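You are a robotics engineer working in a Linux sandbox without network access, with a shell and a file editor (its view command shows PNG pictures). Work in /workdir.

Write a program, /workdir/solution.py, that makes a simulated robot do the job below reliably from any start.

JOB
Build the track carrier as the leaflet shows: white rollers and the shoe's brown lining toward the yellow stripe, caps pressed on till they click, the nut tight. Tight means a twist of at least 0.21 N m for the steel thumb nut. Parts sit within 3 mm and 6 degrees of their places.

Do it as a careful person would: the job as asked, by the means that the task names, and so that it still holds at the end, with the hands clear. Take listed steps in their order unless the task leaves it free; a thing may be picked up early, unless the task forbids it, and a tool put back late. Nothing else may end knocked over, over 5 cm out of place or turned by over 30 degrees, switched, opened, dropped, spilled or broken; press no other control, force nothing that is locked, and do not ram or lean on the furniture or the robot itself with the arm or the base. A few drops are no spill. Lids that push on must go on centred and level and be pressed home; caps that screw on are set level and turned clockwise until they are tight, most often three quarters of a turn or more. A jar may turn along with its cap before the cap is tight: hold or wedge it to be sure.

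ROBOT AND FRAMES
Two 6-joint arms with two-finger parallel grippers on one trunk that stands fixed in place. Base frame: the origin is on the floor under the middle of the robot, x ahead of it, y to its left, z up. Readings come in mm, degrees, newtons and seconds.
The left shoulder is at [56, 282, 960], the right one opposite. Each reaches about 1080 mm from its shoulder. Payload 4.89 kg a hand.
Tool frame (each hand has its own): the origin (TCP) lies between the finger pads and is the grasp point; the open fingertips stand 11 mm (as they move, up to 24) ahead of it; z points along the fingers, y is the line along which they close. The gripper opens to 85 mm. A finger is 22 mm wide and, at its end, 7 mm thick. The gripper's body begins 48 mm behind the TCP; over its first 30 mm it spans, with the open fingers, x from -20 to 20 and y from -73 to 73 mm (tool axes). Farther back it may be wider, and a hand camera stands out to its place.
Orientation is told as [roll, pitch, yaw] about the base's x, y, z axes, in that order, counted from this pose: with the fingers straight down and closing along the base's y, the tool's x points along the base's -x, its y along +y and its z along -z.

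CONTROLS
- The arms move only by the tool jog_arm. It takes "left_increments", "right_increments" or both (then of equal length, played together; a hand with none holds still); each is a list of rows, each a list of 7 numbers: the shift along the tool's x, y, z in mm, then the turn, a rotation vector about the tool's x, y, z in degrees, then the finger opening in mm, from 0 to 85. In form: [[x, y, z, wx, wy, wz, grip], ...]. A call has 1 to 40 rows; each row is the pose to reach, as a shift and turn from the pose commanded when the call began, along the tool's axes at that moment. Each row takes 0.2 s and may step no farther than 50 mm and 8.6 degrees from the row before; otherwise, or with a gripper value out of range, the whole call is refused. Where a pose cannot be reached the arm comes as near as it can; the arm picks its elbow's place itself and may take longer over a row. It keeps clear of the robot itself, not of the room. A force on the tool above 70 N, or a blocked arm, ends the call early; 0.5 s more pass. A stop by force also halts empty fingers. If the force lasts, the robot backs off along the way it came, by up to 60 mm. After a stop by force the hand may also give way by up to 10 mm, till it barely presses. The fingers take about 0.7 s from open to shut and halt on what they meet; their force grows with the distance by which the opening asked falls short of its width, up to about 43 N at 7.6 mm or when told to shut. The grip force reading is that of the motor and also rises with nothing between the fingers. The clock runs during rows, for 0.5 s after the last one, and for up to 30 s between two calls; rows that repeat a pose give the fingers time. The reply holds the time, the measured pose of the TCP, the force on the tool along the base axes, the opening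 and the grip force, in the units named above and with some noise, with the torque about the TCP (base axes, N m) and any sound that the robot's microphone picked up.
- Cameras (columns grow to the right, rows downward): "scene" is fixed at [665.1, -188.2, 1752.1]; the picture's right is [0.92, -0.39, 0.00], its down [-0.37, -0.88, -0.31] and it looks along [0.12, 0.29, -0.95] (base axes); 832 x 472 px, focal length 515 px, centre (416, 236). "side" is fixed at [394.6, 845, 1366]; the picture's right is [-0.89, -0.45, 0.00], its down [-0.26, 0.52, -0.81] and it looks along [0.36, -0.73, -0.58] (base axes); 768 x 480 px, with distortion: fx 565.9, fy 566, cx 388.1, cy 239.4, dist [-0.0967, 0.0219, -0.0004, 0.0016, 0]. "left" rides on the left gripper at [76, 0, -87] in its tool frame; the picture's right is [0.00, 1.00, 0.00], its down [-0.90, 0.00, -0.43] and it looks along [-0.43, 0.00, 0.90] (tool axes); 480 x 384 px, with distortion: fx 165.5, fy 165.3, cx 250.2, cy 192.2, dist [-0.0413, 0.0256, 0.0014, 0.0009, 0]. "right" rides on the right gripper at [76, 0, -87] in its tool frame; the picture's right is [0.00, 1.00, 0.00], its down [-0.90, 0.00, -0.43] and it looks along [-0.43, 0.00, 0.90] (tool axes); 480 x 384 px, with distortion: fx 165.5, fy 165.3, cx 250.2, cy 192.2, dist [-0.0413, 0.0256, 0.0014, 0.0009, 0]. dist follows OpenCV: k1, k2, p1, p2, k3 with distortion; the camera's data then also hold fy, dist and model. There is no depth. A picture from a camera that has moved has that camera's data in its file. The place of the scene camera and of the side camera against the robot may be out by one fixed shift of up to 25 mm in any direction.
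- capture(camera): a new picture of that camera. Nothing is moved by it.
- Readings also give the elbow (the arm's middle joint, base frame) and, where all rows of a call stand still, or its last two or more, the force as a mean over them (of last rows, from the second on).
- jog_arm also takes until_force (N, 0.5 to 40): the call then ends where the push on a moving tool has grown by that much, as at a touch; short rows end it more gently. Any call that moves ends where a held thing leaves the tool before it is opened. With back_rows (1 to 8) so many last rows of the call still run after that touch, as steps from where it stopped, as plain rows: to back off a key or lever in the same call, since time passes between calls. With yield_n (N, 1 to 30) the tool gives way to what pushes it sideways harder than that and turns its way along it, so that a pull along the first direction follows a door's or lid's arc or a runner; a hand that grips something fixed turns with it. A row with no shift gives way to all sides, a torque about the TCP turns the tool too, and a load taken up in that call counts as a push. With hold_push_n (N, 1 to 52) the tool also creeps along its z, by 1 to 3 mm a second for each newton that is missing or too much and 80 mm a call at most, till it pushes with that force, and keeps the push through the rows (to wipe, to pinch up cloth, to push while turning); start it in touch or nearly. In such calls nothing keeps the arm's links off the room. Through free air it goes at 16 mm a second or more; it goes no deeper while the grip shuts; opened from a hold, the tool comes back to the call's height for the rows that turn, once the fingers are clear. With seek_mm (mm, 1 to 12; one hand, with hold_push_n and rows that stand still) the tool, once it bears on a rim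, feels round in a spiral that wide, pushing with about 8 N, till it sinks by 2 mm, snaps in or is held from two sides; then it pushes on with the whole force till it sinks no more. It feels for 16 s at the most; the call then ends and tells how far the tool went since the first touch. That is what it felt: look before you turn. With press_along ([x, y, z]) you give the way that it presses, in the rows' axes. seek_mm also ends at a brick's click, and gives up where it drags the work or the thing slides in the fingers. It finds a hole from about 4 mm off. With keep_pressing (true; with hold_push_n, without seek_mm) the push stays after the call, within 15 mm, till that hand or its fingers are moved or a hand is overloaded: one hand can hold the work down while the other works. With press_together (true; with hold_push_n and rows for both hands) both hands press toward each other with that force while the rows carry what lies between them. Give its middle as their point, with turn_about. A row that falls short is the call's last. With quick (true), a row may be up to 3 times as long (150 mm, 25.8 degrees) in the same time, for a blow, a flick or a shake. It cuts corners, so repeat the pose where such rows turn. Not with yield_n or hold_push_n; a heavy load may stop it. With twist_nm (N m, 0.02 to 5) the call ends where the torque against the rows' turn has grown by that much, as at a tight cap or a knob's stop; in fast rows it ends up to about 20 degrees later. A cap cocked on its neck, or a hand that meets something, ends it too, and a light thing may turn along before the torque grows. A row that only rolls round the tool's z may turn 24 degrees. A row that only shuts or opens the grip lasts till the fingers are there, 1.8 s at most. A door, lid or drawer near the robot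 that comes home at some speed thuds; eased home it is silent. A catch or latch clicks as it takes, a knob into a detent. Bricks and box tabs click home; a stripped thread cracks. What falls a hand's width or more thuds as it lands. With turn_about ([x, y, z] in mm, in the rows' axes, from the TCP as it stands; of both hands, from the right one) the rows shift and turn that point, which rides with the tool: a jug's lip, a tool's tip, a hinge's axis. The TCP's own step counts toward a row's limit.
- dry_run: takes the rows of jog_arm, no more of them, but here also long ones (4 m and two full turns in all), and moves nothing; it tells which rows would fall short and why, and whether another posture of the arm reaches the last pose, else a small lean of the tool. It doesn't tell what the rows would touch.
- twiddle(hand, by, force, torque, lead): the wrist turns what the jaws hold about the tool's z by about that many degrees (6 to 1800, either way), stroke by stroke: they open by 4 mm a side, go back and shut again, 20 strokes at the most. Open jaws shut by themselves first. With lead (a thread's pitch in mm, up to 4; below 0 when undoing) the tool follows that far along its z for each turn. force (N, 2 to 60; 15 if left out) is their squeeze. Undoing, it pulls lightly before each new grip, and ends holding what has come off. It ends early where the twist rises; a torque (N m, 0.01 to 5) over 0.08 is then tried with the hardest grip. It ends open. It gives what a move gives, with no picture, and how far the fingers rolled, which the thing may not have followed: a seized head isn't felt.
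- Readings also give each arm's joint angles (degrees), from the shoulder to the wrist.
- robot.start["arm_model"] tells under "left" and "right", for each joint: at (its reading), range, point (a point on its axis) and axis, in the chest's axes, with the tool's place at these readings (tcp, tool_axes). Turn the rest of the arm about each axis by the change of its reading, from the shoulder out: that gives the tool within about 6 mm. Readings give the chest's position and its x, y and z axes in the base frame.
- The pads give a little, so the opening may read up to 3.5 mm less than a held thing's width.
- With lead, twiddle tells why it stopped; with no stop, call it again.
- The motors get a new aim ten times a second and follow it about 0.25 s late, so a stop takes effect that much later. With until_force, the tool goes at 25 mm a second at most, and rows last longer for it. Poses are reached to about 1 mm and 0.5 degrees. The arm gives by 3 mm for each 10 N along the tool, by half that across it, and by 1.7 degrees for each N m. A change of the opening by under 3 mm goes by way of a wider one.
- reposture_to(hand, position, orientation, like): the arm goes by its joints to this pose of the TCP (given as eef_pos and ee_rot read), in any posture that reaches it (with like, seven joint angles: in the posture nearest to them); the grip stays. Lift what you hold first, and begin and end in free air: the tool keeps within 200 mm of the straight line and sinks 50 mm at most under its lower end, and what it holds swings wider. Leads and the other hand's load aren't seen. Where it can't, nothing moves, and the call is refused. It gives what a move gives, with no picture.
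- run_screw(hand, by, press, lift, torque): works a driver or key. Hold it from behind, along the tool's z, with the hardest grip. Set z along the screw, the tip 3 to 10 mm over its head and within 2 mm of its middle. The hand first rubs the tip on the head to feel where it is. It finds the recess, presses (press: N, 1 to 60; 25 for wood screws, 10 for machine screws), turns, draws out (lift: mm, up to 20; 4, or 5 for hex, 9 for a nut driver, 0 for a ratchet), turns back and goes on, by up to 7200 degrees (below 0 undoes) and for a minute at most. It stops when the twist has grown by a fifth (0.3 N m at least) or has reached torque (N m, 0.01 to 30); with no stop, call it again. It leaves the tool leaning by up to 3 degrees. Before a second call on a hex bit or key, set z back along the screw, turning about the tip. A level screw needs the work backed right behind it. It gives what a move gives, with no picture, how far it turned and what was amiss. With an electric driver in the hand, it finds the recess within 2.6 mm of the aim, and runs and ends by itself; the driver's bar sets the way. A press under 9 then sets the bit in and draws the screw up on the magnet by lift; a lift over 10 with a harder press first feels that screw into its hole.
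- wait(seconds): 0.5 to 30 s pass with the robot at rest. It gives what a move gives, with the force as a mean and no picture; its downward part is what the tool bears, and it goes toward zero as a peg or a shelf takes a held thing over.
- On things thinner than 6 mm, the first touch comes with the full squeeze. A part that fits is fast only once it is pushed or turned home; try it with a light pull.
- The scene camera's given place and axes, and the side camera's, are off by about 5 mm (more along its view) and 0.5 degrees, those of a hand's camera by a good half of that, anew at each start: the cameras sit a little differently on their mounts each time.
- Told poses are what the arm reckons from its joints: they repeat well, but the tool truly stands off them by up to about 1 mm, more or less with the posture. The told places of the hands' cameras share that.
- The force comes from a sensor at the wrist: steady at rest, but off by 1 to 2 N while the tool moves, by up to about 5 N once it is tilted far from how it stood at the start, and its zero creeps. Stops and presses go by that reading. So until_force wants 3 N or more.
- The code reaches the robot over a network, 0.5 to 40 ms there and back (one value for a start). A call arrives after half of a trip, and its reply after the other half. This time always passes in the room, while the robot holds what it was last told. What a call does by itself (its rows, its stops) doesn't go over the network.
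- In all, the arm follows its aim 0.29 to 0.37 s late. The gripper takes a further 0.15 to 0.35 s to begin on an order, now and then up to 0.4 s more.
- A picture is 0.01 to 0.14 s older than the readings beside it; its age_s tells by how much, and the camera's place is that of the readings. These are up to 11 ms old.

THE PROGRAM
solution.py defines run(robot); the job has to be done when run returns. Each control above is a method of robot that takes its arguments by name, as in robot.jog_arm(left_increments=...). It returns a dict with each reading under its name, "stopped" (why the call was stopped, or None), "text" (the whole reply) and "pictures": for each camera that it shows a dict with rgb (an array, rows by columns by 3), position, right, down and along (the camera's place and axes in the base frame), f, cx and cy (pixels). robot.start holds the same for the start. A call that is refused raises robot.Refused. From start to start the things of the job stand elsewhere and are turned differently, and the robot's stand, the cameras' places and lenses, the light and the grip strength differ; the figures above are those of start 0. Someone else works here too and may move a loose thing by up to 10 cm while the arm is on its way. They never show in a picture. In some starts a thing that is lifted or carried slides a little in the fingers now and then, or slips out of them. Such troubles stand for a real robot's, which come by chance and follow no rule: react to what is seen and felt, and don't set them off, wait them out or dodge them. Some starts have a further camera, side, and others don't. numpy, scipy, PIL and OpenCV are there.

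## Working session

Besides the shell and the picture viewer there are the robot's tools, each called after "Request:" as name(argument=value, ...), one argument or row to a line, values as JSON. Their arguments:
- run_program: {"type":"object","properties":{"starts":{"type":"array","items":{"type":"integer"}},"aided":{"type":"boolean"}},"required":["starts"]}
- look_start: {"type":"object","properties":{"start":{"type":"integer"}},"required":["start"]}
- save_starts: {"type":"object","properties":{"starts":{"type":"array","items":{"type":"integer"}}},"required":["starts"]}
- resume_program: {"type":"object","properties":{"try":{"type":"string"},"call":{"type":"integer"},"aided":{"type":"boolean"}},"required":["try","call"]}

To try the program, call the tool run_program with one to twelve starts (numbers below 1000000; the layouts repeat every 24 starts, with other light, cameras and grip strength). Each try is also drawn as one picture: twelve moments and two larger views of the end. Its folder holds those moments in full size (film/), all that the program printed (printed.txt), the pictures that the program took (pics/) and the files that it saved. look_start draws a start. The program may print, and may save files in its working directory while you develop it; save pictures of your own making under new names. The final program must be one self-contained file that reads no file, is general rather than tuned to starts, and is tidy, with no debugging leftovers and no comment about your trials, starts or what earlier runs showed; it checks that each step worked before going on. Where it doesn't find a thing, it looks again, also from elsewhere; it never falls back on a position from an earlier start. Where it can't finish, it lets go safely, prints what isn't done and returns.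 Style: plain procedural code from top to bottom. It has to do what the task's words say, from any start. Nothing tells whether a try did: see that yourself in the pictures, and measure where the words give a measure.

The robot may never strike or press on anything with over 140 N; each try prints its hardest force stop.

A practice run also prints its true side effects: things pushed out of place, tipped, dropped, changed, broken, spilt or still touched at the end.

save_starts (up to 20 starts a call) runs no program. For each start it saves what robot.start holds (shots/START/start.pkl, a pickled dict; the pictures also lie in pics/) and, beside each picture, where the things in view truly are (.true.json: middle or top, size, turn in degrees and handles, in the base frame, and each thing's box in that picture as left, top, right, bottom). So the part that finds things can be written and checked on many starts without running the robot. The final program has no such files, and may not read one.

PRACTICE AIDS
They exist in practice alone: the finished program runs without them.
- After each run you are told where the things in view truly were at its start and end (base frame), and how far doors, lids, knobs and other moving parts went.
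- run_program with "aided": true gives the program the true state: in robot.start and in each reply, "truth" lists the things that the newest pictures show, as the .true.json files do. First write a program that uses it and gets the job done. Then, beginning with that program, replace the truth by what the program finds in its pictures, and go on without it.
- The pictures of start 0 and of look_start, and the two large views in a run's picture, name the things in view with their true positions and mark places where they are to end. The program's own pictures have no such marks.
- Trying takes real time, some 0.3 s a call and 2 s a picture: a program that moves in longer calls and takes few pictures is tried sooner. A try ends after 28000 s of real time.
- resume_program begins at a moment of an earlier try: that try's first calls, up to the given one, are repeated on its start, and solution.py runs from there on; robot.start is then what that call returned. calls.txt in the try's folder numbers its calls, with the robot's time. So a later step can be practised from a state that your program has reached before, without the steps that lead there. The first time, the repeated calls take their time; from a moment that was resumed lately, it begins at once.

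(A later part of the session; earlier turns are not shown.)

```bash
cd /workdir/dev; cat p1_motion.py p2_vision.py
```

```text
"""Builds the track carrier: rollers, caps, springs, shoe and thumb nut, in the leaflet's order.

Lengths are in mm and angles in degrees, in the base frame unless said otherwise.
A hand's pose is [x, y, z, yaw, lean, roll]; a lean above zero lowers the camera's side.
"""
import itertools

import cv2
import numpy as np
from scipy import ndimage
from scipy.optimize import least_squares
from scipy.spatial.transform import Rotation

UP = np.array([0.0, 0.0, 1.0])
FINGERS_DOWN = np.diag([-1.0, 1.0, -1.0])
SHOULDER = {"left": np.array([60.0, 420.0, 960.0]), "right": np.array([60.0, -420.0, 960.0])}
WRIST_OFFSET = {"left": 134.0, "right": -134.0}
PARKED = {"left": (640.0, 450.0, 990.0, 0.0, 0.0, 0.0), "right": (620.0, -520.0, 990.0, 0.0, 0.0, 0.0)}
CAMERA_AXES = Rotation.from_euler("zy", [90.0, -25.55], degrees=True).as_matrix()
CAMERA_PLACE = np.array([76.0, 0.0, -86.5])
BENCH = 740.0
TRAVEL = 850.0
OPEN = 85.0

state = {}


# ---------------------------------------------------------------- geometry

def unit(v):
    return v / np.maximum(np.linalg.norm(v, axis=-1, keepdims=True), 1e-9)


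def turn(axis, degrees):
    return Rotation.from_rotvec(np.asarray(axis, float) * degrees, degrees=True).as_matrix()


def wrap(degrees):
    return (degrees + 180.0) % 360.0 - 180.0


def bearing(v):
    return float(np.degrees(np.arctan2(v[1], v[0])))


def level(yaw):
    return np.array([np.cos(np.radians(yaw)), np.sin(np.radians(yaw)), 0.0])


def tool_axes(yaw, lean=0.0, roll=0.0):
    return Rotation.from_euler("xyz", [roll, -lean, yaw], degrees=True).as_matrix() @ FINGERS_DOWN


def fingertip(opening):
    """How far the fingertips stand ahead of the TCP."""
    return float(np.interp(opening, [0, 17, 28, 40, 50, 60, 72, 85], [24.2, 24.4, 23.9, 22.8, 21.3, 19.2, 15.9, 11.0]))


def heading(hand, point):
    """The way the arm points when its wrist is over this point."""
    d = np.asarray(point[:2], float) - SHOULDER[hand][:2]
    return bearing(d) + float(np.degrees(np.arcsin(WRIST_OFFSET[hand] / max(np.linalg.norm(d), 200.0))))


def reachable(hand, pose, stretch=805.0):
    """Whether the arm takes this pose clear of its joints' ends, with its wrist well above the bench."""
    axes = tool_axes(*pose[3:])
    wrist = np.asarray(pose[:3]) - 242.0 * axes[:, 2]
    way = heading(hand, wrist)
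    across = level(way + 90.0)
    link = unit(np.cross(axes[:, 2], across))
    forearm_end = wrist - 100.0 * link
    span = forearm_end - SHOULDER[hand]
    span -= across * (span @ across)
    last_joint = np.degrees(np.arctan2(np.cross(-axes[:, 0], link) @ axes[:, 2], -axes[:, 0] @ link))
    return bool(np.linalg.norm(span) < stretch and abs(axes[:, 2] @ across) < 0.87 and abs(last_joint) < 160.0
                and abs(pose[3] - way) < 170.0 and min(wrist[2], forearm_end[2]) > BENCH + 125.0)


def shifted(pose, by):
    return np.asarray(pose, float) + [*by, 0.0, 0.0, 0.0]


def at_height(pose, z):
    return shifted(pose, (z - pose[2]) * UP)


def pulled_in(hand, pose):
    """The pose, moved toward the shoulder as far as reaching it takes."""
    inward = -level(bearing(pose[:3] - SHOULDER[hand]))
    poses = (shifted(pose, distance * inward) for distance in range(0, 300, 6))
    return next((nearer for nearer in poses if reachable(hand, nearer)), pose)


# ---------------------------------------------------------------- motion

def act(name, **arguments):
    reply = getattr(state["robot"], name)(**arguments)
    if "left_eef_pos" in reply:
        state["reply"] = reply
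    state["clicks"] += any(line.startswith("heard") and ("snap" in line or "click" in line) for line in reply["text"].splitlines())
    return reply


def reading(hand, name):
    return np.array(state["reply"][hand + "_" + name], float)


def measured(hand):
    roll, pitch, yaw = reading(hand, "ee_rot")
    known = state[hand].get("pose", np.zeros(6))[3]
    return np.array([*reading(hand, "eef_pos"), known + wrap(yaw - known), -pitch, roll])


def rows_to(hand, poses, grip):
    start = state[hand]["pose"]
    axes = tool_axes(*start[3:])
    return [[float(v) for v in (*(axes.T @ (pose[:3] - start[:3])),
                                *Rotation.from_matrix(axes.T @ tool_axes(*pose[3:])).as_rotvec(degrees=True), grip)]
            for pose in poses]


def move(hand, *goals, grip=None, step=40.0, hold=0, **options):
    """Moves through the goals in straight lines. Returns why it was stopped, or None."""
    arm = state[hand]
    if grip is not None:
        arm["grip"] = float(grip)
    poses, last = [], arm["pose"]
    for goal in goals or [last]:
        goal = np.array(goal, float)
        count = int(max(1, np.ceil(np.linalg.norm((goal - last)[:3]) / step), np.ceil(np.abs(goal - last)[3:].sum() / 8.3)))
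        poses += [last + (goal - last) * (i + 1) / count for i in range(count)]
        last = goal
    poses += [last] * hold
    while poses:
        count = sum(1 for _ in itertools.takewhile(lambda p: np.abs(p - arm["pose"])[3:].sum() < 170.0, poses[:40]))
        batch, poses = poses[:count], poses[count:]
        reply = act("jog_arm", **{hand + "_increments": rows_to(hand, batch, arm["grip"])}, **options)
        arm["pose"] = batch[-1]
        trouble = reply["stopped"] or ("out of reach" if "out of reach" in reply["text"] else None)
        if trouble or options.get("hold_push_n"):
            arm["pose"] = measured(hand)
            return trouble
    return None


def glide(hand, *goals, grip=None):
    """A move through free air. Where the hand then stands shows how far the arm's aim has drifted, as after a press."""
    stopped = move(hand, *goals, grip=grip)
    drift = measured(hand) - state[hand]["pose"]
    state[hand]["pose"] = state[hand]["pose"] + drift * (1.0 if np.linalg.norm(drift[:3]) > 2.0 else 0.35)
    return stopped


def travel(hand, goal, grip=None):
    """Rises, goes over everything on the bench, and comes down to the goal. Returns why it was stopped, or None."""
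    start, goal = state[hand]["pose"], np.array(goal, float)
    first, last = (at_height(pose, max(pose[2], TRAVEL)) for pose in (start, goal))
    count = int(max(1, np.ceil(np.linalg.norm((last - first)[:3]) / 38), np.ceil(np.abs(last - first)[3:].sum() / 8.2)))
    way = [pulled_in(hand, first + (last - first) * share) for share in np.linspace(0.0, 1.0, count + 1)]
    return glide(hand, *way, goal, grip=grip)


def rise(hand):
    pose = state[hand]["pose"]
    return glide(hand, pulled_in(hand, at_height(pose, max(pose[2], TRAVEL))))


def park(hand):
    if np.abs(state[hand]["pose"] - PARKED[hand]).max() > 5.0:
        rise(hand)
        travel(hand, PARKED[hand], grip=OPEN)


def make_room_for(hand):
    park("right" if hand == "left" else "left")


# ---------------------------------------------------------------- pictures

BENCH_COLOUR = np.array([115.0, 135.0, 160.0])
# Each channel mixes red, green and blue; beside it stands the step that a clear edge makes in it.
CHANNELS = {"light": ((0.33, 0.34, 0.33), 30.0), "blue": ((0.0, 0.0, 1.0), 35.0), "warm": ((1.0, 0.0, -1.0), 14.0),
            "red": ((1.0, -1.5, 0.5), 45.0), "green": ((-0.7, 1.0, -0.3), 22.0), "yellow": ((0.5, 0.5, -1.0), 45.0)}


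def picture_from(hand):
    """A picture of a hand's camera, with the tool's pose at that moment."""
    picture = act("capture", camera=hand)["pictures"][hand]
    told = Rotation.from_matrix(np.array([picture["right"], picture["down"], picture["along"]]).T).as_matrix()
    axes = told @ CAMERA_AXES.T
    view = {"hand": hand, "rgb": picture["rgb"].astype(np.float32), "axes": axes,
            "tcp": np.asarray(picture["position"], float) - axes @ CAMERA_PLACE,
            "pose": measured(hand), "opening": float(reading(hand, "opening")),
            "focal": np.array([picture["f"], picture.get("fy", picture["f"])]),
            "centre": np.array([picture["cx"], picture["cy"]]), "dist": np.array(picture.get("dist", np.zeros(5)), float)}
    balance(view)
    return view


def balance(view):
    """Scales the colours so that the bench, the bluest of the large surfaces, looks the same in every picture."""
    rows, columns = np.mgrid[4:view["rgb"].shape[0]:6, 4:view["rgb"].shape[1]:6]
    spots = on_plane(view, np.stack([columns.ravel(), rows.ravel()], -1), BENCH)
    colours = view["rgb"][rows.ravel(), columns.ravel()]
    colours = colours[(spots[:, 0] > 570) & (spots[:, 0] < 1100) & (np.abs(spots[:, 1]) < 600) & in_sight(view, spots)]
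    if len(colours) > 100:
        colours = colours[colours.sum(1) > 0.5 * np.percentile(colours.sum(1), 75)]
        blueness = (colours[:, 2] - colours[:, 0]) / colours.sum(1)
        bench = colours[np.abs(blueness - np.percentile(blueness, 80)) < 0.03]
        view["rgb"] = (view["rgb"] * BENCH_COLOUR / np.median(bench, axis=0)).astype(np.float32)


def camera(view, mount=None):
    """The camera's place and axes, put right by the measured error of its mount."""
    mount = state[view["hand"]]["mount"] if mount is None else mount
    axes = view["axes"] @ CAMERA_AXES @ turn(mount[3:], 1.0)
    return view["tcp"] + view["axes"] @ (CAMERA_PLACE + mount[:3]), axes


def project(view, points, mount=None):
    place, axes = camera(view, mount)
    q = (points - place) @ axes
    depth = np.maximum(q[..., 2], 1.0)
    x, y = np.clip(q[..., 0] / depth, -3, 3), np.clip(q[..., 1] / depth, -3, 3)
    k1, k2, p1, p2, k3 = view["dist"]
    r = x * x + y * y
    gain = 1.0 + r * (k1 + r * (k2 + r * k3))
    bent = [x * gain + 2 * p1 * x * y + p2 * (r + 2 * x * x), y * gain + p1 * (r + 2 * y * y) + 2 * p2 * x * y]
    return np.stack(bent, -1) * view["focal"] + view["centre"]


def on_plane(view, pixels, z):
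    """Where the pixels' rays meet the level plane at height z."""
    place, axes = camera(view)
    flat = ((np.asarray(pixels, float) - view["centre"]) / view["focal"]).reshape(-1, 1, 2)
    flat = cv2.undistortPoints(flat, np.eye(3), view["dist"]).reshape(-1, 2)
    rays = np.column_stack([flat, np.ones(len(flat))]) @ axes.T
    return place + rays * ((z - place[2]) / np.minimum(rays[:, 2], -1e-3))[:, None]


def in_sight(view, points):
    """Which points lie in the picture and are not hidden by the hand, or by the balls that the view lists."""
    pixels = project(view, points)
    size = np.array(view["rgb"].shape[1::-1])
    seen = np.all((pixels > 4) & (pixels < size - 5), axis=-1)
    eye = CAMERA_PLACE + state[view["hand"]]["mount"][:3]
    rays = (points - view["tcp"]) @ view["axes"] - eye
    tip = fingertip(view["opening"])
    for x in (12.0, -12.0):
        share = (x - eye[0]) / np.minimum(rays[..., 0], -1e-6)
        side = np.abs(eye[1] + share * rays[..., 1]) - view["opening"] / 2
        back = tip - (eye[2] + share * rays[..., 2])
        finger = (back > -2.0) & (side > -1.5) & (side < 16.0 + np.maximum(0.3 * back, 1.6 * (back - 18.0)))
        seen &= ~((share < 1.0) & (finger | (back > tip + 22.0)))
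    for middle, radius in view.get("hidden", []):
        seen &= np.linalg.norm(np.cross(unit(rays), (middle - view["tcp"]) @ view["axes"] - eye), axis=-1) > radius
    return seen


def sample(image, pixels):
    flat = pixels.reshape(-1, pixels.shape[-2], 2).astype(np.float32)
    values = cv2.remap(image, flat, None, cv2.INTER_LINEAR, borderMode=cv2.BORDER_REPLICATE)
    return values.reshape(pixels.shape[:-1] + image.shape[2:])


def channel(view, name):
    """A colour channel, scaled so that a clear edge is a step of one. A leading minus turns it over."""
    if name not in view:
        if name == "any":
            view[name] = np.dstack([channel(view, "light"), channel(view, "warm")])
        elif name[0] == "-":
            view[name] = -channel(view, name[1:])
        else:
            mix, step = CHANNELS[name]
            view[name] = cv2.GaussianBlur(view["rgb"] @ np.array(mix, np.float32) / step, (0, 0), 0.55)[..., None]
    return view[name]


def step_across(view, name, pixels, normals, width):
    """How far the channel falls from just inside these pixels to just outside; for "any", how far it changes."""
    image = channel(view, name)
    fall = sample(image, pixels - width * normals) - sample(image, pixels + width * normals)
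    return np.linalg.norm(fall, axis=-1) if name == "any" else fall[..., 0]


# ---------------------------------------------------------------- fitting outlines to edges
# An outline is (channel, points, tangents) in a thing's own frame. Seen from the camera it runs
# anticlockwise round the side on which the channel is higher.

def polyline(name, corners, spacing, margin=2.0):
    points, tangents = [], []
    for a, b in zip(np.array(corners[:-1], float), np.array(corners[1:], float)):
        length = np.linalg.norm(b - a)
        steps = np.linspace(margin, length - margin, max(2, int(length / spacing)))
        points.append(a + steps[:, None] * unit(b - a))
        tangents.append(np.tile(unit(b - a), (len(steps), 1)))
    return name, np.vstack(points), np.vstack(tangents)


def circle(name, radius, z, count, facing=1.0, x=0.0):
    angles = np.linspace(0, 2 * np.pi, count, endpoint=False)
    cos, sin = np.cos(angles), np.sin(angles)
    return (name, np.column_stack([x + radius * cos, radius * sin, np.full(count, z)]),
            facing * np.column_stack([-sin, cos, np.zeros(count)]))


def silhouette(name, corners, eye, spacing):
    """The outline of the convex body with these corners, as seen from the eye."""
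    sight = unit(corners.mean(0) - eye)
    right = unit(np.cross(sight, [0.31, 0.57, 0.76]))
    rays = corners - eye
    flat = np.column_stack([rays @ right, rays @ np.cross(right, sight)]) / (rays @ sight)[:, None]
    loop = corners[cv2.convexHull((flat * 1000).astype(np.float32), clockwise=False, returnPoints=False)[:, 0]]
    sides = np.roll(loop, -1, axis=0) - loop
    ends = np.cumsum(np.linalg.norm(np.cross(sides, sight), axis=1) + 1e-6)
    marks = (np.arange(int(ends[-1] / spacing)) + 0.5) * ends[-1] / int(ends[-1] / spacing)
    side = np.searchsorted(ends, marks)
    share = 1.0 - (ends[side] - marks) / np.diff(ends, prepend=0.0)[side]
    return name, loop[side] + share[:, None] * sides[side], unit(sides[side])


def image_outline(view, points, tangents, mount=None):
    """The pixels of points on an outline, and its outward normals: a pixel long, or more where it shows large."""
    pixels = project(view, points, mount)
    along = project(view, points + 0.3 * tangents, mount) - pixels
    along = unit(along) * max(1.0, np.median(np.linalg.norm(along, axis=-1)) / 0.4)
    return pixels, np.stack([-along[..., 1], along[..., 0]], -1)


def nearest_edges(view, name, pixels, normals, reach):
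    """The best edge along each normal: where it lies, and how clear it is, from 0 to 1."""
    offsets = np.arange(-reach - 0.25, reach + 0.3, 0.25)
    line = pixels[:, None] + offsets[:, None] * normals[:, None]
    beside = np.stack([normals[:, 1], -normals[:, 0]], -1)[:, None] * 0.7
    steps = sum(step_across(view, name, line + k * beside, normals[:, None], 0.8) for k in (-1, 0, 1)) / 3
    steps = ndimage.gaussian_filter1d(steps, 1.5, axis=1, mode="nearest")
    before, peak, after = steps[:, :-2], steps[:, 1:-1], steps[:, 2:]
    merit = np.where((peak >= before) & (peak >= after), np.sqrt(np.maximum(peak, 0)), 0.0)
    merit *= 1.0 - 0.35 * (offsets[1:-1] / reach) ** 2
    best = (np.arange(len(pixels)), merit.argmax(1))
    bend = np.minimum(before[best] - 2 * peak[best] + after[best], -1e-6)
    offset = offsets[1:-1][best[1]] + 0.25 * np.clip(0.5 * (before[best] - after[best]) / bend, -1, 1)
    return pixels + offset[:, None] * normals, np.tanh(np.maximum(peak[best], 0) * 1.3) * (merit[best] > 0)


def fit_outlines(sights, start, spread, reaches, mount_of=lambda values: None):
    """Fits values so that outlines fall on edges; returns the values and how well they then do, from 0 to 1.

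    Each sight is (view, outlines for an eye in the thing's frame, the thing's place and axes for the values).
    The spread says how far each value is expected to be from its start; zero fixes it.
    """
    start, spread = np.array(start, float), np.array(spread, float)
    values, free, match = start.copy(), spread > 0, 0.0
    for reach in reaches:
        found = []
        for view, outlines, frame in sights:
            place, axes = frame(values)
            parts = []
            for name, points, tangents in outlines((camera(view, mount_of(values))[0] - place) @ axes):
                seen = np.ones(len(points), bool) if outlines is view.get("own") else in_sight(view, points @ axes.T + place)
                if seen.any():
                    pixels, normals = image_outline(view, points[seen] @ axes.T + place, tangents[seen] @ axes.T, mount_of(values))
                    parts.append((points[seen], normals, *nearest_edges(view, name, pixels, normals, reach)))
            if parts:
                found.append((view, frame, *map(np.concatenate, zip(*parts))))
        if sum(len(entry[2]) for entry in found) < 12:
            return values, 0.0
        clear = np.concatenate([entry[-1] for entry in found])

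        def misses(trial):
            rows = []
            for view, frame, points, normals, edges, _ in found:
                place, axes = frame(trial)
                gaps = project(view, points @ axes.T + place, mount_of(trial)) - edges
                rows.append(np.sum(gaps * normals, axis=1) / np.sum(normals ** 2, axis=1))
            return np.concatenate(rows)

        def strain(change):
            trial = start.copy()
            trial[free] += change
            softness = 0.2 + 0.1 * reach
            weighted = misses(trial) * clear ** 2
            return np.r_[np.sign(weighted) * softness * np.sqrt(np.log1p((weighted / softness) ** 2)), 0.5 * change / spread[free]]

        values[free] = start[free] + least_squares(strain, (values - start)[free], x_scale="jac", max_nfev=15).x
        match = float(np.mean(clear * np.exp(-(misses(values) / 0.8) ** 2)))
    return values, match
```

```bash
cd /workdir/dev; cat p3_models.py p4_finding.py
```

```text
# ---------------------------------------------------------------- the deck
# Its frame lies in the middle of the plate's top, with x along the plate and the stripe toward -y.

PLATE_TOP = BENCH + 14.2
PLATE = (107.5, 55.0)
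STRIPE = -46.1
FAR_AXLES = [(-80.0, 34.0), (80.0, 34.0)]
STRIPE_AXLES = [(-80.0, -34.0), (80.0, -34.0)]
GUIDE_PINS = [(-35.0, 0.0), (35.0, 0.0)]
STUD = (0.0, 0.0)
PIN_HEIGHT = {**dict.fromkeys(FAR_AXLES + STRIPE_AXLES, 27.0), **dict.fromkeys(GUIDE_PINS, 36.0), STUD: 51.0}


def deck_frame(deck):
    return np.array(deck[:3]), turn(UP, deck[3])


def on_deck(spot, height=0.0):
    place, axes = deck_frame(state["deck"])
    return place + axes @ [spot[0], spot[1], height]


def rectangle(left, right, near, far, z):
    return np.array([(left, near, z), (right, near, z), (right, far, z), (left, far, z), (left, near, z)], float)


def deck_outlines(eye):
    """The stripe, and those edges of the plate that show against what lies beyond."""
    outlines = [polyline("yellow", rectangle(-54.9, 54.9, STRIPE - 5.9, STRIPE + 5.9, 0.0), 1.6)]
    corners = rectangle(-107.2, 107.2, -54.9, 55.2, -0.7)
    edges = [(corners[0], corners[0] + [48, 0, 0]), (corners[1] - [48, 0, 0], corners[1]), *zip(corners[1:], corners[2:])]
    return outlines + [polyline("warm", [a, b], 3.5, 4.0) for a, b in edges if (eye - a) @ np.cross(unit(b - a), UP) < -4.0]


def outline_scores(view, outlines, place, axes, places):
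    """For each of some places near the given one, the summed clearness of the outlines there; and their count."""
    total, count = np.zeros(len(places)), 0
    shifts = (project(view, places) - project(view, place))[:, None]
    for name, points, tangents in outlines((camera(view)[0] - place) @ axes):
        points, tangents = points @ axes.T + place, tangents @ axes.T
        seen = in_sight(view, points)
        if seen.any():
            pixels, normals = image_outline(view, points[seen], tangents[seen])
            total += np.tanh(np.maximum(step_across(view, name, pixels + shifts, normals, 1.3), -0.3)).sum(1)
            count += int(seen.sum())
    return total, count


def stripes(view):
    """The middles and the directions of the yellow patches that may be the deck's stripe."""
    rgb = view["rgb"]
    yellow = (np.minimum(rgb[..., 0], rgb[..., 1]) - rgb[..., 2]) / (rgb.sum(2) + 1.0) > 0.19
    labels, count = ndimage.label(yellow)
    for label in 1 + np.flatnonzero(ndimage.sum(yellow, labels, range(1, count + 1)) > 60):
        spots = on_plane(view, np.argwhere(labels == label)[:, ::-1], PLATE_TOP)
        middle = spots.mean(0)
        along, across = np.linalg.svd(spots - middle, full_matrices=False)[2][:2]
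        if 50 < np.ptp(spots @ along) < 130 and np.ptp(spots @ across) < 22 and 540 < middle[0] < 1080:
            yield from ((middle, bearing(along)), (middle, bearing(-along)))


def fit_deck(view, deck, slide):
    """Fits the deck's pose [x, y, z, yaw], starting from the best place within a slide along its length."""
    place, axes = deck_frame(deck)
    places = place + np.arange(-slide, slide + 1.0, 1.5)[:, None] * axes[:, 0]
    place = places[outline_scores(view, deck_outlines, place, axes, places)[0].argmax()]
    return fit_outlines([(view, deck_outlines, deck_frame)], [*place, deck[3]], [5, 5, 0, 3], (5, 3, 1.5))


def spot_deck(views):
    """The deck's pose that puts most of its outline on edges in one of the views, and how well it fits."""
    found = [(0.0, None, 0.0)]
    for view in views:
        for middle, yaw in stripes(view):
            deck, match = fit_deck(view, [*(middle - STRIPE * level(yaw + 90.0)), yaw], 30.0)
            found.append((outline_scores(view, deck_outlines, *deck_frame(deck), deck[None, :3])[0][0], deck, match))
    return max(found, key=lambda entry: entry[0])[1:]


# ---------------------------------------------------------------- the hands' cameras

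def finger_sight(view, ahead=lambda values: 0.0):
    """The far edges of the two pads, whose place in the tool's frame is known."""
    tip, y = fingertip(view["opening"]) - 1.2, view["opening"] / 2 + 0.08
    pads = [[(10, y, tip), (-11, y, tip), (-11, y, tip - 34)], [(-11, -y, tip - 34), (-11, -y, tip), (10, -y, tip)]]
    view["own"] = lambda eye: [polyline("-light", pad, 1.3) for pad in pads]
    return view, view["own"], lambda values: (view["tcp"] + ahead(values) * view["axes"][:, 2], view["axes"])


def mount_from_fingers(hand, views):
    """Measures how the camera sits on its mount from the pads, seen at different openings."""
    sights = [finger_sight(view) for view in views]
    fits = [fit_outlines(sights, [x, y, 0, 0, 0, 0], [8, 8, 8, 0, 0, 0], (6, 3, 1.5), lambda values: values)
            for x in (-6, 0, 6) for y in (-4, 0, 4)]
    state[hand]["mount"], match = max(fits, key=lambda fit: fit[1])
    return match


def mount_from_deck(hand, views):
    """Refines the mount together with the deck's pose from views all round it. Returns how well they agree."""
    sights = [(view, deck_outlines, lambda values: deck_frame(values[6:10])) for view in views]
    sights += [finger_sight(view, lambda values: values[10]) for view in views]
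    values, match = fit_outlines(sights, [*state[hand]["mount"], *state["deck"], 0.0],
                                 [3, 3, 3, 0.5, 0.5, 0.5, 5, 5, 0, 2, 2], (4, 2, 1.5), lambda values: values[:6])
    if match > 0.5:
        state[hand]["mount"], state["deck"] = values[:6], values[6:10]
    return match


# ---------------------------------------------------------------- the parts
# A part's frame lies in the middle of its bore, with z toward its top. The shoe's x runs along it, with the
# lining toward -y. Rims (radius, z) span the body; rings (channel, radius, z) show on the top and the bottom.
# The rim that lies in the part's own shade looks smaller than it is.

GROOVED_RINGS = [("any", 19.7, 8.0), ("red", 12.0, 8.0), ("-red", 7.0, 8.0)]
WHITE_RINGS = [("any", 15.7, 8.0), ("-blue", 8.9, 8.0), ("-light", 4.5, 8.0)]
PARTS = {
    "grooved roller": {"width": 40.0, "height": 16.0, "colour": "any", "rims": [(20.0, -8.0), (20.0, 8.0)],
                       "top": GROOVED_RINGS, "bottom": GROOVED_RINGS},
    "white roller": {"width": 32.0, "height": 16.0, "colour": "any", "rims": [(16.0, -8.0), (16.0, 8.0)],
                     "top": WHITE_RINGS, "bottom": WHITE_RINGS},
    "cap": {"width": 16.6, "height": 14.0, "colour": "red", "rims": [(8.3, -7.0), (8.15, 3.7), (7.1, 7.0)],
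            "top": [], "bottom": [], "shade": 0.5},
    "spring": {"width": 15.6, "height": 24.0, "colour": "green", "rims": [(7.2, -12.0), (7.6, 0.0), (7.2, 12.0)],
               "top": [("-light", 4.8, 12.0)], "bottom": [("-light", 4.8, 12.0)], "shade": 1.4},
    "shoe": {"width": 32.0, "height": 14.0},
    "nut": {"width": 28.0, "height": 14.0, "colour": "any", "rims": [(7.0, -7.0), (14.0, -3.0), (14.0, 7.0)],
            "top": [("any", 13.8, 7.0), ("-light", 4.0, 7.0)],
            "bottom": [("any", 13.8, 3.0), ("any", 7.0, 7.0), ("-light", 4.0, 7.0)]},
}
LEAST_MATCH = {"grooved roller": 0.33, "white roller": 0.33, "cap": 0.3, "spring": 0.18, "shoe": 0.38, "nut": 0.36}
ONE_WAY_UP = ("cap", "nut")
LIKELY_TILTS = ([0, 0.1, 11, 13, 70, 89.9, 90, 90.1, 179.9, 180], [0.06, -1, -1, 0, 0, -0.1, 0.03, -1, -1, 0.05])
LINING = 4.0


def shoe_outlines(eye):
    """The black body's ends and back, the line where the lining meets it, and the lining's outer edge."""
    corners = rectangle(-52.0, 52.0, -14.0, 14.0, 7.0)
    outlines = [polyline("-light", [a, b] - 14.0 * UP * ((eye - a) @ np.cross(b - a, UP) > 0), spacing, 4.0)
                for a, b, spacing in zip(corners[1:], corners[2:], (1.2, 3.0, 1.2))]
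    lining = rectangle(-48.0, 48.0, -14.0 - LINING, -14.0, 7.0)
    return outlines + [polyline("warm", lining[2:4], 3.0), polyline("warm", lining[:2] - 14.0 * UP * (eye[1] < -18.0), 5.0)]


def part_outlines(kind):
    """A function that gives the part's outlines for an eye in its frame."""
    model = PARTS[kind]

    def round_part(eye):
        facing = np.sign(eye[2])
        steepness = (abs(eye[2]) - model["height"] / 2) / np.linalg.norm(eye)
        rings = model["top" if facing > 0 else "bottom"] if steepness > 0.3 else []
        outlines = [circle(name, radius, facing * z, int(14 + 1.5 * radius), facing) for name, radius, z in rings]
        if model["colour"] != "any" or not rings:
            shade = model.get("shade", 0.0) * (steepness > 0.3)
            rims = np.vstack([circle(None, radius - shade * (z * facing < 0), z, 24)[1] for radius, z in model["rims"]])
            outlines.append(silhouette(model["colour"], rims, eye, 1.5 + model["width"] / 32))
        return outlines

    return shoe_outlines if kind == "shoe" else round_part


def underside(kind, axis):
    """How far below its middle a part with this axis reaches."""
    model = PARTS[kind]
    rims = model.get("rims", [(model["width"] / 2, z * model["height"] / 2) for z in (-1, 1)])
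    return max(radius * np.hypot(axis[0], axis[1]) - z * axis[2] for radius, z in rims)


def tilt(axes):
    return float(np.degrees(np.arccos(np.clip(axes[2, 2], -1.0, 1.0))))


def postures(kind, supports):
    """The ways that a part may rest: its axes, the height of its middle, and how loose that height and its turn are."""
    if kind == "shoe":
        return [(turn(UP, yaw), z + 7.0, [0, 0, 0, 6.0]) for yaw in range(0, 360, 6) for z in supports]
    flat = [(turn([1, 0, 0], angle), [0, 0, 0, 0]) for angle in ((0, 180) if kind in ONE_WAY_UP else (0,))]
    lying = [(turn(UP, yaw) @ turn([1, 0, 0], 90), [0, 0, 0, 10.0]) for yaw in range(0, 360, 20)]
    leaning = [(turn(UP, yaw) @ turn([1, 0, 0], angle), [2.0, 8.0, 8.0, 8.0]) for yaw in range(0, 360, 30) for angle in (20, 42)]
    return ([(axes, z + underside(kind, axes[:, 2]), loose) for axes, loose in flat + lying for z in supports]
            + [(axes, supports[0] + underside(kind, axes[:, 2]), loose) for axes, loose in leaning])


def fit_part(kind, views, place, axes, spread, reaches=(4, 2, 1.5)):
    """Fits a part's place and turn, starting from the given ones."""
    def frame(values):
        return values[:3], turn(values[3:], 1.0) @ axes

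    values, match = fit_outlines([(view, part_outlines(kind), frame) for view in views], [*place, 0, 0, 0], spread, reaches)
    return {"kind": kind, "place": values[:3], "axes": frame(values)[1], "match": match}


def openness(part, views, end):
    """Above zero where this end of a cap shows a dark bore, below zero where it shows none, zero where it is not seen."""
    votes = []
    for view in views:
        facing = unit(camera(view)[0] - part["place"]) @ part["axes"][:, 2] * end
        if facing > 0.3:
            face = np.vstack([circle(None, radius, 6.5 * end, 6 * radius)[1] for radius in (1, 3, 5)])
            light = sample(channel(view, "light"), project(view, part["place"] + face @ part["axes"].T))
            votes.append((facing, 0.78 - light.min() / max(np.percentile(light, 70), 0.1)))
    return max(votes)[1] if votes else 0.0


def lining_redness(part, views, side):
    """How red the strip along one side of the shoe's body is."""
    strip = polyline(None, [(-45.0, 16.0 * side, 6.0), (45.0, 16.0 * side, 6.0)], 3.0)[1] @ part["axes"].T + part["place"]
    colours = np.vstack([sample(view["rgb"], project(view, strip))[in_sight(view, strip)] for view in views])
    return float(np.median(colours[:, 0] / (colours.sum(1) + 20.0))) if len(colours) else 0.0


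def recognise(kind, views, near, supports):
    """The pose in which a part of this kind near the given point best explains the views."""
    outlines = part_outlines(kind)
    grid = np.array([(x, y, 0.0) for x in np.arange(-12, 12.1, 1.5) for y in np.arange(-12, 12.1, 1.5)])
    guesses = []
    for axes, z, loose in postures(kind, supports):
        place = np.array([near[0], near[1], z])
        totals, counts = zip(*(outline_scores(view, outlines, place, axes, place + grid) for view in views))
        scores = sum(totals) / max(sum(counts), 30)
        guesses.append((scores.max(), place + grid[scores.argmax()], axes, loose))
    guesses.sort(key=lambda guess: -guess[0])
    upright = [guess for guess in guesses[5:] if tilt(guess[2]) < 1.0][:1]
    fits = [fit_part(kind, views, place, axes, [4.0, 4.0, *loose]) for _, place, axes, loose in guesses[:5] + upright]
    part = max(fits, key=lambda fit: fit["match"] + np.interp(tilt(fit["axes"]), *LIKELY_TILTS))
    if kind == "cap" and openness(part, views, 1) > openness(part, views, -1):
        part["axes"] = part["axes"] @ turn([1, 0, 0], 180)
    if kind == "shoe" and lining_redness(part, views, 1) > lining_redness(part, views, -1):
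        part = fit_part(kind, views, part["place"], part["axes"] @ turn(UP, 180), [4.0, 4.0, 0, 0, 0, 3.0])
    return part


# ---------------------------------------------------------------- the map of the bench

CELL = 2.5
MAP_CORNER = np.array([500.0, -500.0])
MAP = np.stack(np.meshgrid(np.arange(500.0, 1180.0, CELL), np.arange(-500.0, 760.0, CELL), indexing="ij"), -1)
# What each part looks like from above: rings (colour, from radius, to radius, how much of the ring has that colour).
PATTERNS = {
    "grooved roller": [("orange", 8, 11, 1.0), ("orange", 16, 20, 0.0), ("plain", 15, 18, 1.0)],
    "white roller": [("white", 11, 14, 1.0), ("white", 11, 14, 1.0), ("white", 0, 7, 0.0), ("plain", 0, 9, 1.0)],
    "cap": [("crimson", 0, 7, 1.0), ("crimson", 20, 24, 0.0)],
    "spring": [("green", 0, 8, 1.0), ("green", 24, 28, 0.0)],
    "shoe": [("black", 0, 12, 1.0), ("black", 38, 50, 0.2), ("black", 60, 68, 0.0)],
    "nut": [("grey", 6, 11, 1.0), ("grey", 19, 24, 0.0), ("grey", 19, 24, 0.0), ("white", 0, 11, 0.0)],
}


def cell_of(points):
    index = np.rint((np.asarray(points)[..., :2] - MAP_CORNER) / CELL).astype(int)
    return tuple(np.moveaxis(np.clip(index, 0, np.array(MAP.shape[:2]) - 1), -1, 0))


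def named_colours(rgb):
    light = rgb.mean(-1)
    red, green, blue = np.moveaxis(rgb / (3 * light[..., None] + 1.0), -1, 0)
    warmth = red - blue
    hue = (green - blue) / np.maximum(warmth, 0.01)
    neutral = (np.abs(warmth + 0.01) < 0.055) & (np.abs(green - 0.333) < 0.025)
    return {"bench": (np.abs(warmth + 0.12) < 0.06) & (np.abs(green - 0.33) < 0.025) & (light > 55) & (light < 215),
            "orange": (warmth > 0.1) & (hue > 0.0) & (hue < 0.36), "crimson": (warmth > 0.16) & (hue < 0.0),
            "green": (green > 0.38) & (red < 0.31), "plain": (red < 0.44) & (green < 0.39), "black": light < 58,
            "white": neutral & (light > 150), "grey": neutral & (light > 50) & (light < 145)}


def from_above(view, z):
    """The cells of the map that the picture shows well, and their colours if it is laid onto the map at this height."""
    eye = camera(view)[0]
    seen = np.linalg.norm(MAP - eye[:2], axis=-1) < 1.35 * (eye[2] - z)
    points = np.column_stack([MAP[seen], np.full(seen.sum(), z)])
    pixels = np.zeros(MAP.shape)
    pixels[seen] = project(view, points)
< truncated lines 277-283 >
..., 8)[1] for share in (0.15, 0.3)])
    colours = named_colours(sample(view["rgb"], project(view, part["place"] + body @ part["axes"].T)))
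    return float(colours[PATTERNS[part["kind"]][0][0]].mean())


def look(hand):
    """Takes a picture, and keeps count of how often in a row each cell has shown something other than bare bench."""
    view = picture_from(hand)
    seen, colours = from_above(view, BENCH)
    state["covered"][seen] = np.where(colours["bench"][seen], 0, state["covered"][seen] + 1)
    return view


def bare_bench():
    return ndimage.binary_opening(state["covered"] < 2, np.ones((2, 2)))


def backdrop():
    """How far each cell lies inside what stands at the back of the bench, such as the leaflet; zero elsewhere."""
    covered = ~bare_bench() if state["deck"] is None else ~bare_bench() & ~over_plate(MAP, 6.0)
    covered = ndimage.maximum_filter(ndimage.minimum_filter(covered, 17), 17)
    labels, _ = ndimage.label(covered & (MAP[..., 0] > 945.0))
    return np.isin(labels, labels[-4][labels[-4] > 0]) * ndimage.distance_transform_edt(covered) * CELL


def work_area():
    """The cells of the bench that lie within reach, in front of what stands at its back."""
    cells = np.argwhere(ndimage.binary_opening(bare_bench(), np.ones((16, 16))))[:, ::-1].astype(np.int32)
    area = np.zeros(MAP.shape[:2], np.uint8)
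    if len(cells):
        cv2.fillConvexPoly(area, cv2.convexHull(cells), 1)
    span = np.minimum(*(np.linalg.norm(MAP - shoulder[:2], axis=-1) for shoulder in SHOULDER.values()))
    return ndimage.binary_erosion((area > 0) & (backdrop() == 0) & (span < 1045.0), iterations=3)


def likeness(kind, colours):
    """How much the surroundings of each cell look like a part of this kind, from 0 to 1."""
    score = np.ones(MAP.shape[:2], np.float32)
    for colour, inner, outer, share in PATTERNS[kind]:
        steps = np.arange(-int(outer / CELL), int(outer / CELL) + 1) * CELL
        distance = np.hypot(*np.meshgrid(steps, steps))
        ring = ((distance >= inner) & (distance <= outer)).astype(np.float32)
        found = cv2.filter2D(colours[colour].astype(np.float32), -1, ring / ring.sum())
        score *= np.minimum(found / share, 1.0) if share else 1.0 - found
    return score


def spot_parts(views, kinds):
    """The places that look like parts in these views, the likeliest first."""
    maps = [from_above(view, BENCH + 15.0) for view in views]
    count = sum(ndimage.minimum_filter(seen, 9).astype(float) for seen, _ in maps)
    area = work_area()
    found = []
    for kind in kinds:
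        total = sum(ndimage.maximum_filter(likeness(kind, colours) * seen, 5) * ndimage.minimum_filter(seen, 9)
                    for seen, colours in maps)
        score = ndimage.gaussian_filter(total / np.maximum(count, 1.0), 1.2)
        peaks = (score == ndimage.maximum_filter(score, 15 if kind != "shoe" else 41)) & (score > 0.15) & area
        found += [{"kind": kind, "place": np.array([*place, BENCH + 8.0]), "likeness": float(value)}
                  for place, value in zip(MAP[peaks], score[peaks])]
    return sorted(found, key=lambda thing: -thing["likeness"])


# ---------------------------------------------------------------- room for the hand

SEAT = {"grooved roller": 2.8, "white roller": 2.8, "cap": 19.3, "spring": 0.0, "shoe": 24.0, "nut": 38.0}
STEPS = ([("grooved roller", spot) for spot in FAR_AXLES] + [("white roller", spot) for spot in STRIPE_AXLES]
         + [("cap", spot) for spot in FAR_AXLES + STRIPE_AXLES] + [("spring", spot) for spot in GUIDE_PINS]
         + [("shoe", STUD), ("nut", STUD)])


def in_deck_frame(points):
    place, axes = deck_frame(state["deck"])
    return (points[..., :2] - place[:2]) @ axes[:2, :2]


def over_plate(points, margin=0.0):
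    return (np.abs(in_deck_frame(points)) < np.add(PLATE, margin)).all(-1)


def mounted_parts(points, margin=0.0):
    """For each part that is on the deck: which of these points of the deck's frame lie over it, and its top's height."""
    return [((np.abs(points - [0.0, -LINING / 2]) < np.add([52.0, 16.0], margin)).all(-1) if kind == "shoe"
             else np.linalg.norm(points - spot, axis=-1) < PARTS[kind]["width"] / 2 + margin, SEAT[kind] + PARTS[kind]["height"])
            for kind, spot in state["done"]]


def heights(part=None, pin=None):
    """How high things stand on the map, leaving out a part or a pin: widened by a little, and by more."""
    covered = ~bare_bench()
    tops = BENCH + 8.0 * covered + np.minimum(1.75 * backdrop(), 270.0)
    own = np.zeros_like(covered)
    if part is not None:
        local = np.abs((MAP - part["place"][:2]) @ turn(UP, bearing(part["axes"][:, 0]))[:2, :2])
        own = ((local < [57.0, 23.0]).all(-1) if part["kind"] == "shoe"
               else np.linalg.norm(local, axis=-1) < np.hypot(PARTS[part["kind"]]["width"] / 2, 9.0) + 2.0)
        tops[own] = np.minimum(tops[own], foot(part))
    for thing in state["loose"]:
        if thing["likeness"] > 0.35 and (part is None or np.linalg.norm((thing["place"] - part["place"])[:2]) > 15.0):
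            radius = 58.0 if thing["kind"] == "shoe" else PARTS[thing["kind"]]["width"] / 2 + 3.0
            near = covered & (np.linalg.norm(MAP - thing["place"][:2], axis=-1) < radius) & ~own
            tops[near] = np.maximum(tops[near], BENCH + 8.0 + PARTS[thing["kind"]]["height"])
    if state["deck"] is not None:
        cells = in_deck_frame(MAP)
        blocks = [(over_plate(MAP), 0.0)] + mounted_parts(cells)
        blocks += [(np.linalg.norm(cells - spot, axis=-1) < 6.0, height) for spot, height in PIN_HEIGHT.items() if spot != pin]
        for block, height in blocks:
            tops[block] = np.maximum(tops[block], PLATE_TOP + height)
    return [ndimage.maximum_filter(tops, size) for size in (3, 7)]


def foot(part):
    return part["place"][2] - underside(part["kind"], part["axes"][:, 2])


def hand_points(width, opening):
    """Points on the fingers as they close from this opening to this width, on the gripper's body and on its camera."""
    fingers = [(x, side * (opening / 2 + out), fingertip(width) - back) for x in (-11, -4, 4, 11) for side in (-1, 1)
               for back, out in ((0, 1), (0, 7), (9, 11), (11, 2), (20, 5), (20, 17), (36, 14), (36, 30))]
    links = [(x, y, -48.0) for x in (-20, 20) for y in np.linspace(-73, 73, 15)]
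    body = [(45 * np.cos(a), 45 * np.sin(a), z) for a in np.linspace(0, 2 * np.pi, 24) for z in (-78, -100, -125, -150, -180)]
    lens = [(x, y, z) for x, z in ((60, -66), (78, -72), (98, -84), (100, -110)) for y in (-24, -12, 0, 12, 24)]
    return np.array(fingers + links + body + lens, float)


def intrusions(pose, points, maps):
    """How deep the hand would stand in things, on each of the maps; below zero it is clear."""
    points = points @ tool_axes(*pose[3:]).T + pose[:3]
    return [float(np.max(tops[cell_of(points)] - points[:, 2])) for tops in maps]


# ---------------------------------------------------------------- looking round

# Each place for a look over the bench is (x, y, lean).
SURVEY = {"right": [(700, -290, 0), (840, -310, 0), (950, -290, 20), (950, -40, 20), (840, -70, 0), (700, -40, 0)],
          "left": [(700, 470, 0), (840, 500, 0), (950, 470, 20), (950, 210, 20), (840, 180, 0), (700, 210, 0)]}


def view_of(hand, point, yaw, outward=0.0, sideways=0.0, lean=None, height=832.0, grip=None):
    """Takes a picture of a point along a ray that slopes outward and sideways by these angles."""
    make_room_for(hand)
    for slope in range(0, 31, 5) if lean is None else [lean]:
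        offset = tool_axes(yaw, slope) @ CAMERA_PLACE
        ray = np.tan(np.radians(max(outward, slope))) * level(yaw) + np.tan(np.radians(sideways)) * level(yaw + 90) - UP
        pose = np.array([*(point - ray * (height + offset[2] - point[2]) - offset), yaw, slope, 0.0])
        if reachable(hand, pose):
            break
    pose, maps, points = pulled_in(hand, pose), heights(), hand_points(0.0, OPEN)
    while intrusions(pose, points, maps)[1] > -2.0 and pose[2] < 950.0:
        pose = pulled_in(hand, shifted(pose, 8.0 * UP))
    travel(hand, pose, grip)
    return look(hand)


def measure_camera(hand):
    """Measures how the hand's camera sits, over another background if the pads do not show well."""
    make_room_for(hand)
    for x, y, lean in SURVEY[hand]:
        views = []
        for opening in (30.0, OPEN):
            move(hand, pulled_in(hand, np.array([x, y, 930.0, 0.0, lean, 0.0])), grip=opening, hold=4)
            views.append(picture_from(hand))
        if mount_from_fingers(hand, views) > 0.45:
            return


def survey():
    """Looks over the whole bench, each time from other places, and notes the deck and what may be parts."""
    dx, dy, yaw = [(0, 0, 0), (-50, 60, 20), (-20, -60, -20)][state["surveys"] % 3]
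    state["surveys"] += 1
    views = []
    for hand in ("right", "left"):
        make_room_for(hand)
        for x, y, lean in SURVEY[hand]:
            travel(hand, pulled_in(hand, np.array([x + dx, y + dy, 930.0, yaw, lean, 0.0])), grip=OPEN)
            views.append(look(hand))
    deck, match = spot_deck(views)
    if match > 0.4:
        state["deck"] = deck
    state["loose"] = off_the_deck(spot_parts(views, list(PARTS)))
    return match > 0.4


def off_the_deck(things):
    """Marks down the things that may just be the deck's own pins, or parts that are on them already."""
    for thing in things if state["deck"] is not None else []:
        taken = [spot for kind, spot in state["done"] if kind == thing["kind"]] + list(PIN_HEIGHT) * (thing["kind"] == "nut")
        if any(np.linalg.norm((on_deck(spot) - thing["place"])[:2]) < 32.0 for spot in taken):
            thing["likeness"] *= 0.33
    return things


def measure_deck():
    """Looks at the deck from all round, which gives its pose and the left camera's exact place."""
    middle = on_deck(STUD)
    views = [view_of("left", middle, heading("left", middle) + yaw, outward, lean=lean, height=845.0, grip=opening)
             for yaw, outward, lean, opening in ((-130, 20, None, OPEN), (-60, 20, None, 30.0), (0, 40, 25.0, 30.0),
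                                                 (60, 20, None, OPEN), (130, 20, None, OPEN))]
    return follow_deck(views[-1]) is not None and mount_from_deck("left", views) > 0.5


def bulk(kind, middle, yaw):
    """Balls that cover an upright part."""
    radius = np.hypot(PARTS[kind]["width"], PARTS[kind]["height"]) / 2
    return [(middle + x * level(yaw), radius) for x in (np.linspace(-40.0, 40.0, 7) if kind == "shoe" else [0.0])]


def follow_deck(view, hidden=()):
    """Brings the deck's pose up to date from a view of it. Returns how far it has moved, or None if it is not seen."""
    shoe = bulk("shoe", on_deck(STUD, SEAT["shoe"] + 7.0), state["deck"][3]) * (("shoe", STUD) in state["done"])
    view = dict(view, hidden=[*hidden, *shoe])
    deck, match = fit_deck(view, state["deck"], 0.0)
    for other, other_match in (fit_deck(view, deck, 45.0), spot_deck([view])):
        if other_match > match + 0.05:
            deck, match = other, other_match
    if match < 0.33:
        return None
    moved = np.linalg.norm((deck - state["deck"])[:2]) + 1.5 * abs(wrap(deck[3] - state["deck"][3]))
    state["deck"] = deck
    return moved


def supports_at(point):
    """The heights of the surfaces on which a part at this point may stand."""
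    ring = bare_bench()[cell_of(point + circle(None, 27.0, 0.0, 36)[1])].mean()
    supports = [BENCH] * bool(ring > 0.15) + [BENCH + 8.0] * bool(ring < 0.8)
    if over_plate(point, 5.0):
        supports = supports[:-1] + [PLATE_TOP]
        supports += [PLATE_TOP + SEAT[kind] + PARTS[kind]["height"] for kind, spot in state["done"] if kind not in ("cap", "spring")
                     and np.linalg.norm((point - on_deck(spot))[:2]) < (55.0 if kind == "shoe" else 24.0)]
    return supports


def forget(point):
    state["loose"] = [thing for thing in state["loose"] if np.linalg.norm((thing["place"] - point)[:2]) > 18.0]


def remember(kind, point):
    forget(point)
    state["loose"].append({"kind": kind, "place": np.array(point), "likeness": 1.1})


def lies_free(part):
    """Whether the part lies clear of those that are on the deck already, and so is not one of them."""
    mounted = mounted_parts(in_deck_frame(part["place"]), 5.0)
    return not any(over and part["place"][2] < PLATE_TOP + top + 3.0 for over, top in mounted)


def examine(thing):
    """Looks at a thing from three sides. Returns the part with its pose, or None if it is no such part or is gone."""
    kind, point = thing["kind"], thing["place"]
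    spans = {hand: np.linalg.norm((point - SHOULDER[hand])[:2]) for hand in SHOULDER}
    hand = "left" if spans["left"] < max(spans["right"], 950.0) else "right"
    yaw = heading(hand, point)
    state["loose"] = [other for other in state["loose"] if other is not thing]
    views = [view_of(hand, point, yaw, 0.0, 40.0, grip=OPEN)]
    near = [(seen["likeness"] - np.linalg.norm(seen["place"] - point) / 300.0, seen["place"])
            for seen in off_the_deck(spot_parts(views, [kind]))]
    score, nearest = max(near, key=lambda seen: seen[0], default=(0.0, point))
    point = nearest if score > 0.25 else point
    views += [view_of(hand, point, yaw, outward, sideways) for outward, sideways in ((33.0, 0.0), (0.0, -40.0))]
    near = [seen for seen in spot_parts(views, [kind]) if np.linalg.norm((seen["place"] - point)[:2]) < 25.0]
    if not near:
        return None
    part = recognise(kind, views, near[0]["place"], supports_at(near[0]["place"]))
    return part if part["match"] > LEAST_MATCH[kind] and lies_free(part) else None


def search_deck(kind):
    """Tries a part's outline all over the deck, where it may not stand out by its colour. Returns the part, or None."""
    middle = on_deck(STUD)
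    views = [view_of("left", middle, heading("left", middle) + yaw, 15.0, height=860.0, grip=OPEN) for yaw in (-90, 0, 90)]
    points = [on_deck(spot) for spot in itertools.product(range(-96, 97, 24), range(-48, 49, 24))]
    parts = [recognise(kind, views, point, supports_at(point)) for point in points]
    return max((part for part in parts if part["match"] > 0.42 and lies_free(part)), key=lambda part: part["match"], default=None)


def find(kind):
    """Finds a loose part of this kind, first any that lies on the deck. Where it finds none, it looks over the bench again."""
    for least in (0.4, 0.25, 0.15, 0.15):
        things = [thing for thing in state["loose"] if thing["kind"] == kind and thing["likeness"] > least]
        things.sort(key=lambda thing: -thing["likeness"] * (1 + over_plate(thing["place"], 20.0)))
        part = next(filter(None, map(examine, things[:5])), None)
        if part is None and kind == "nut":
            part = search_deck(kind)
        if part is not None:
            remember(kind, part["place"])
            return part
        survey()
    return None
```

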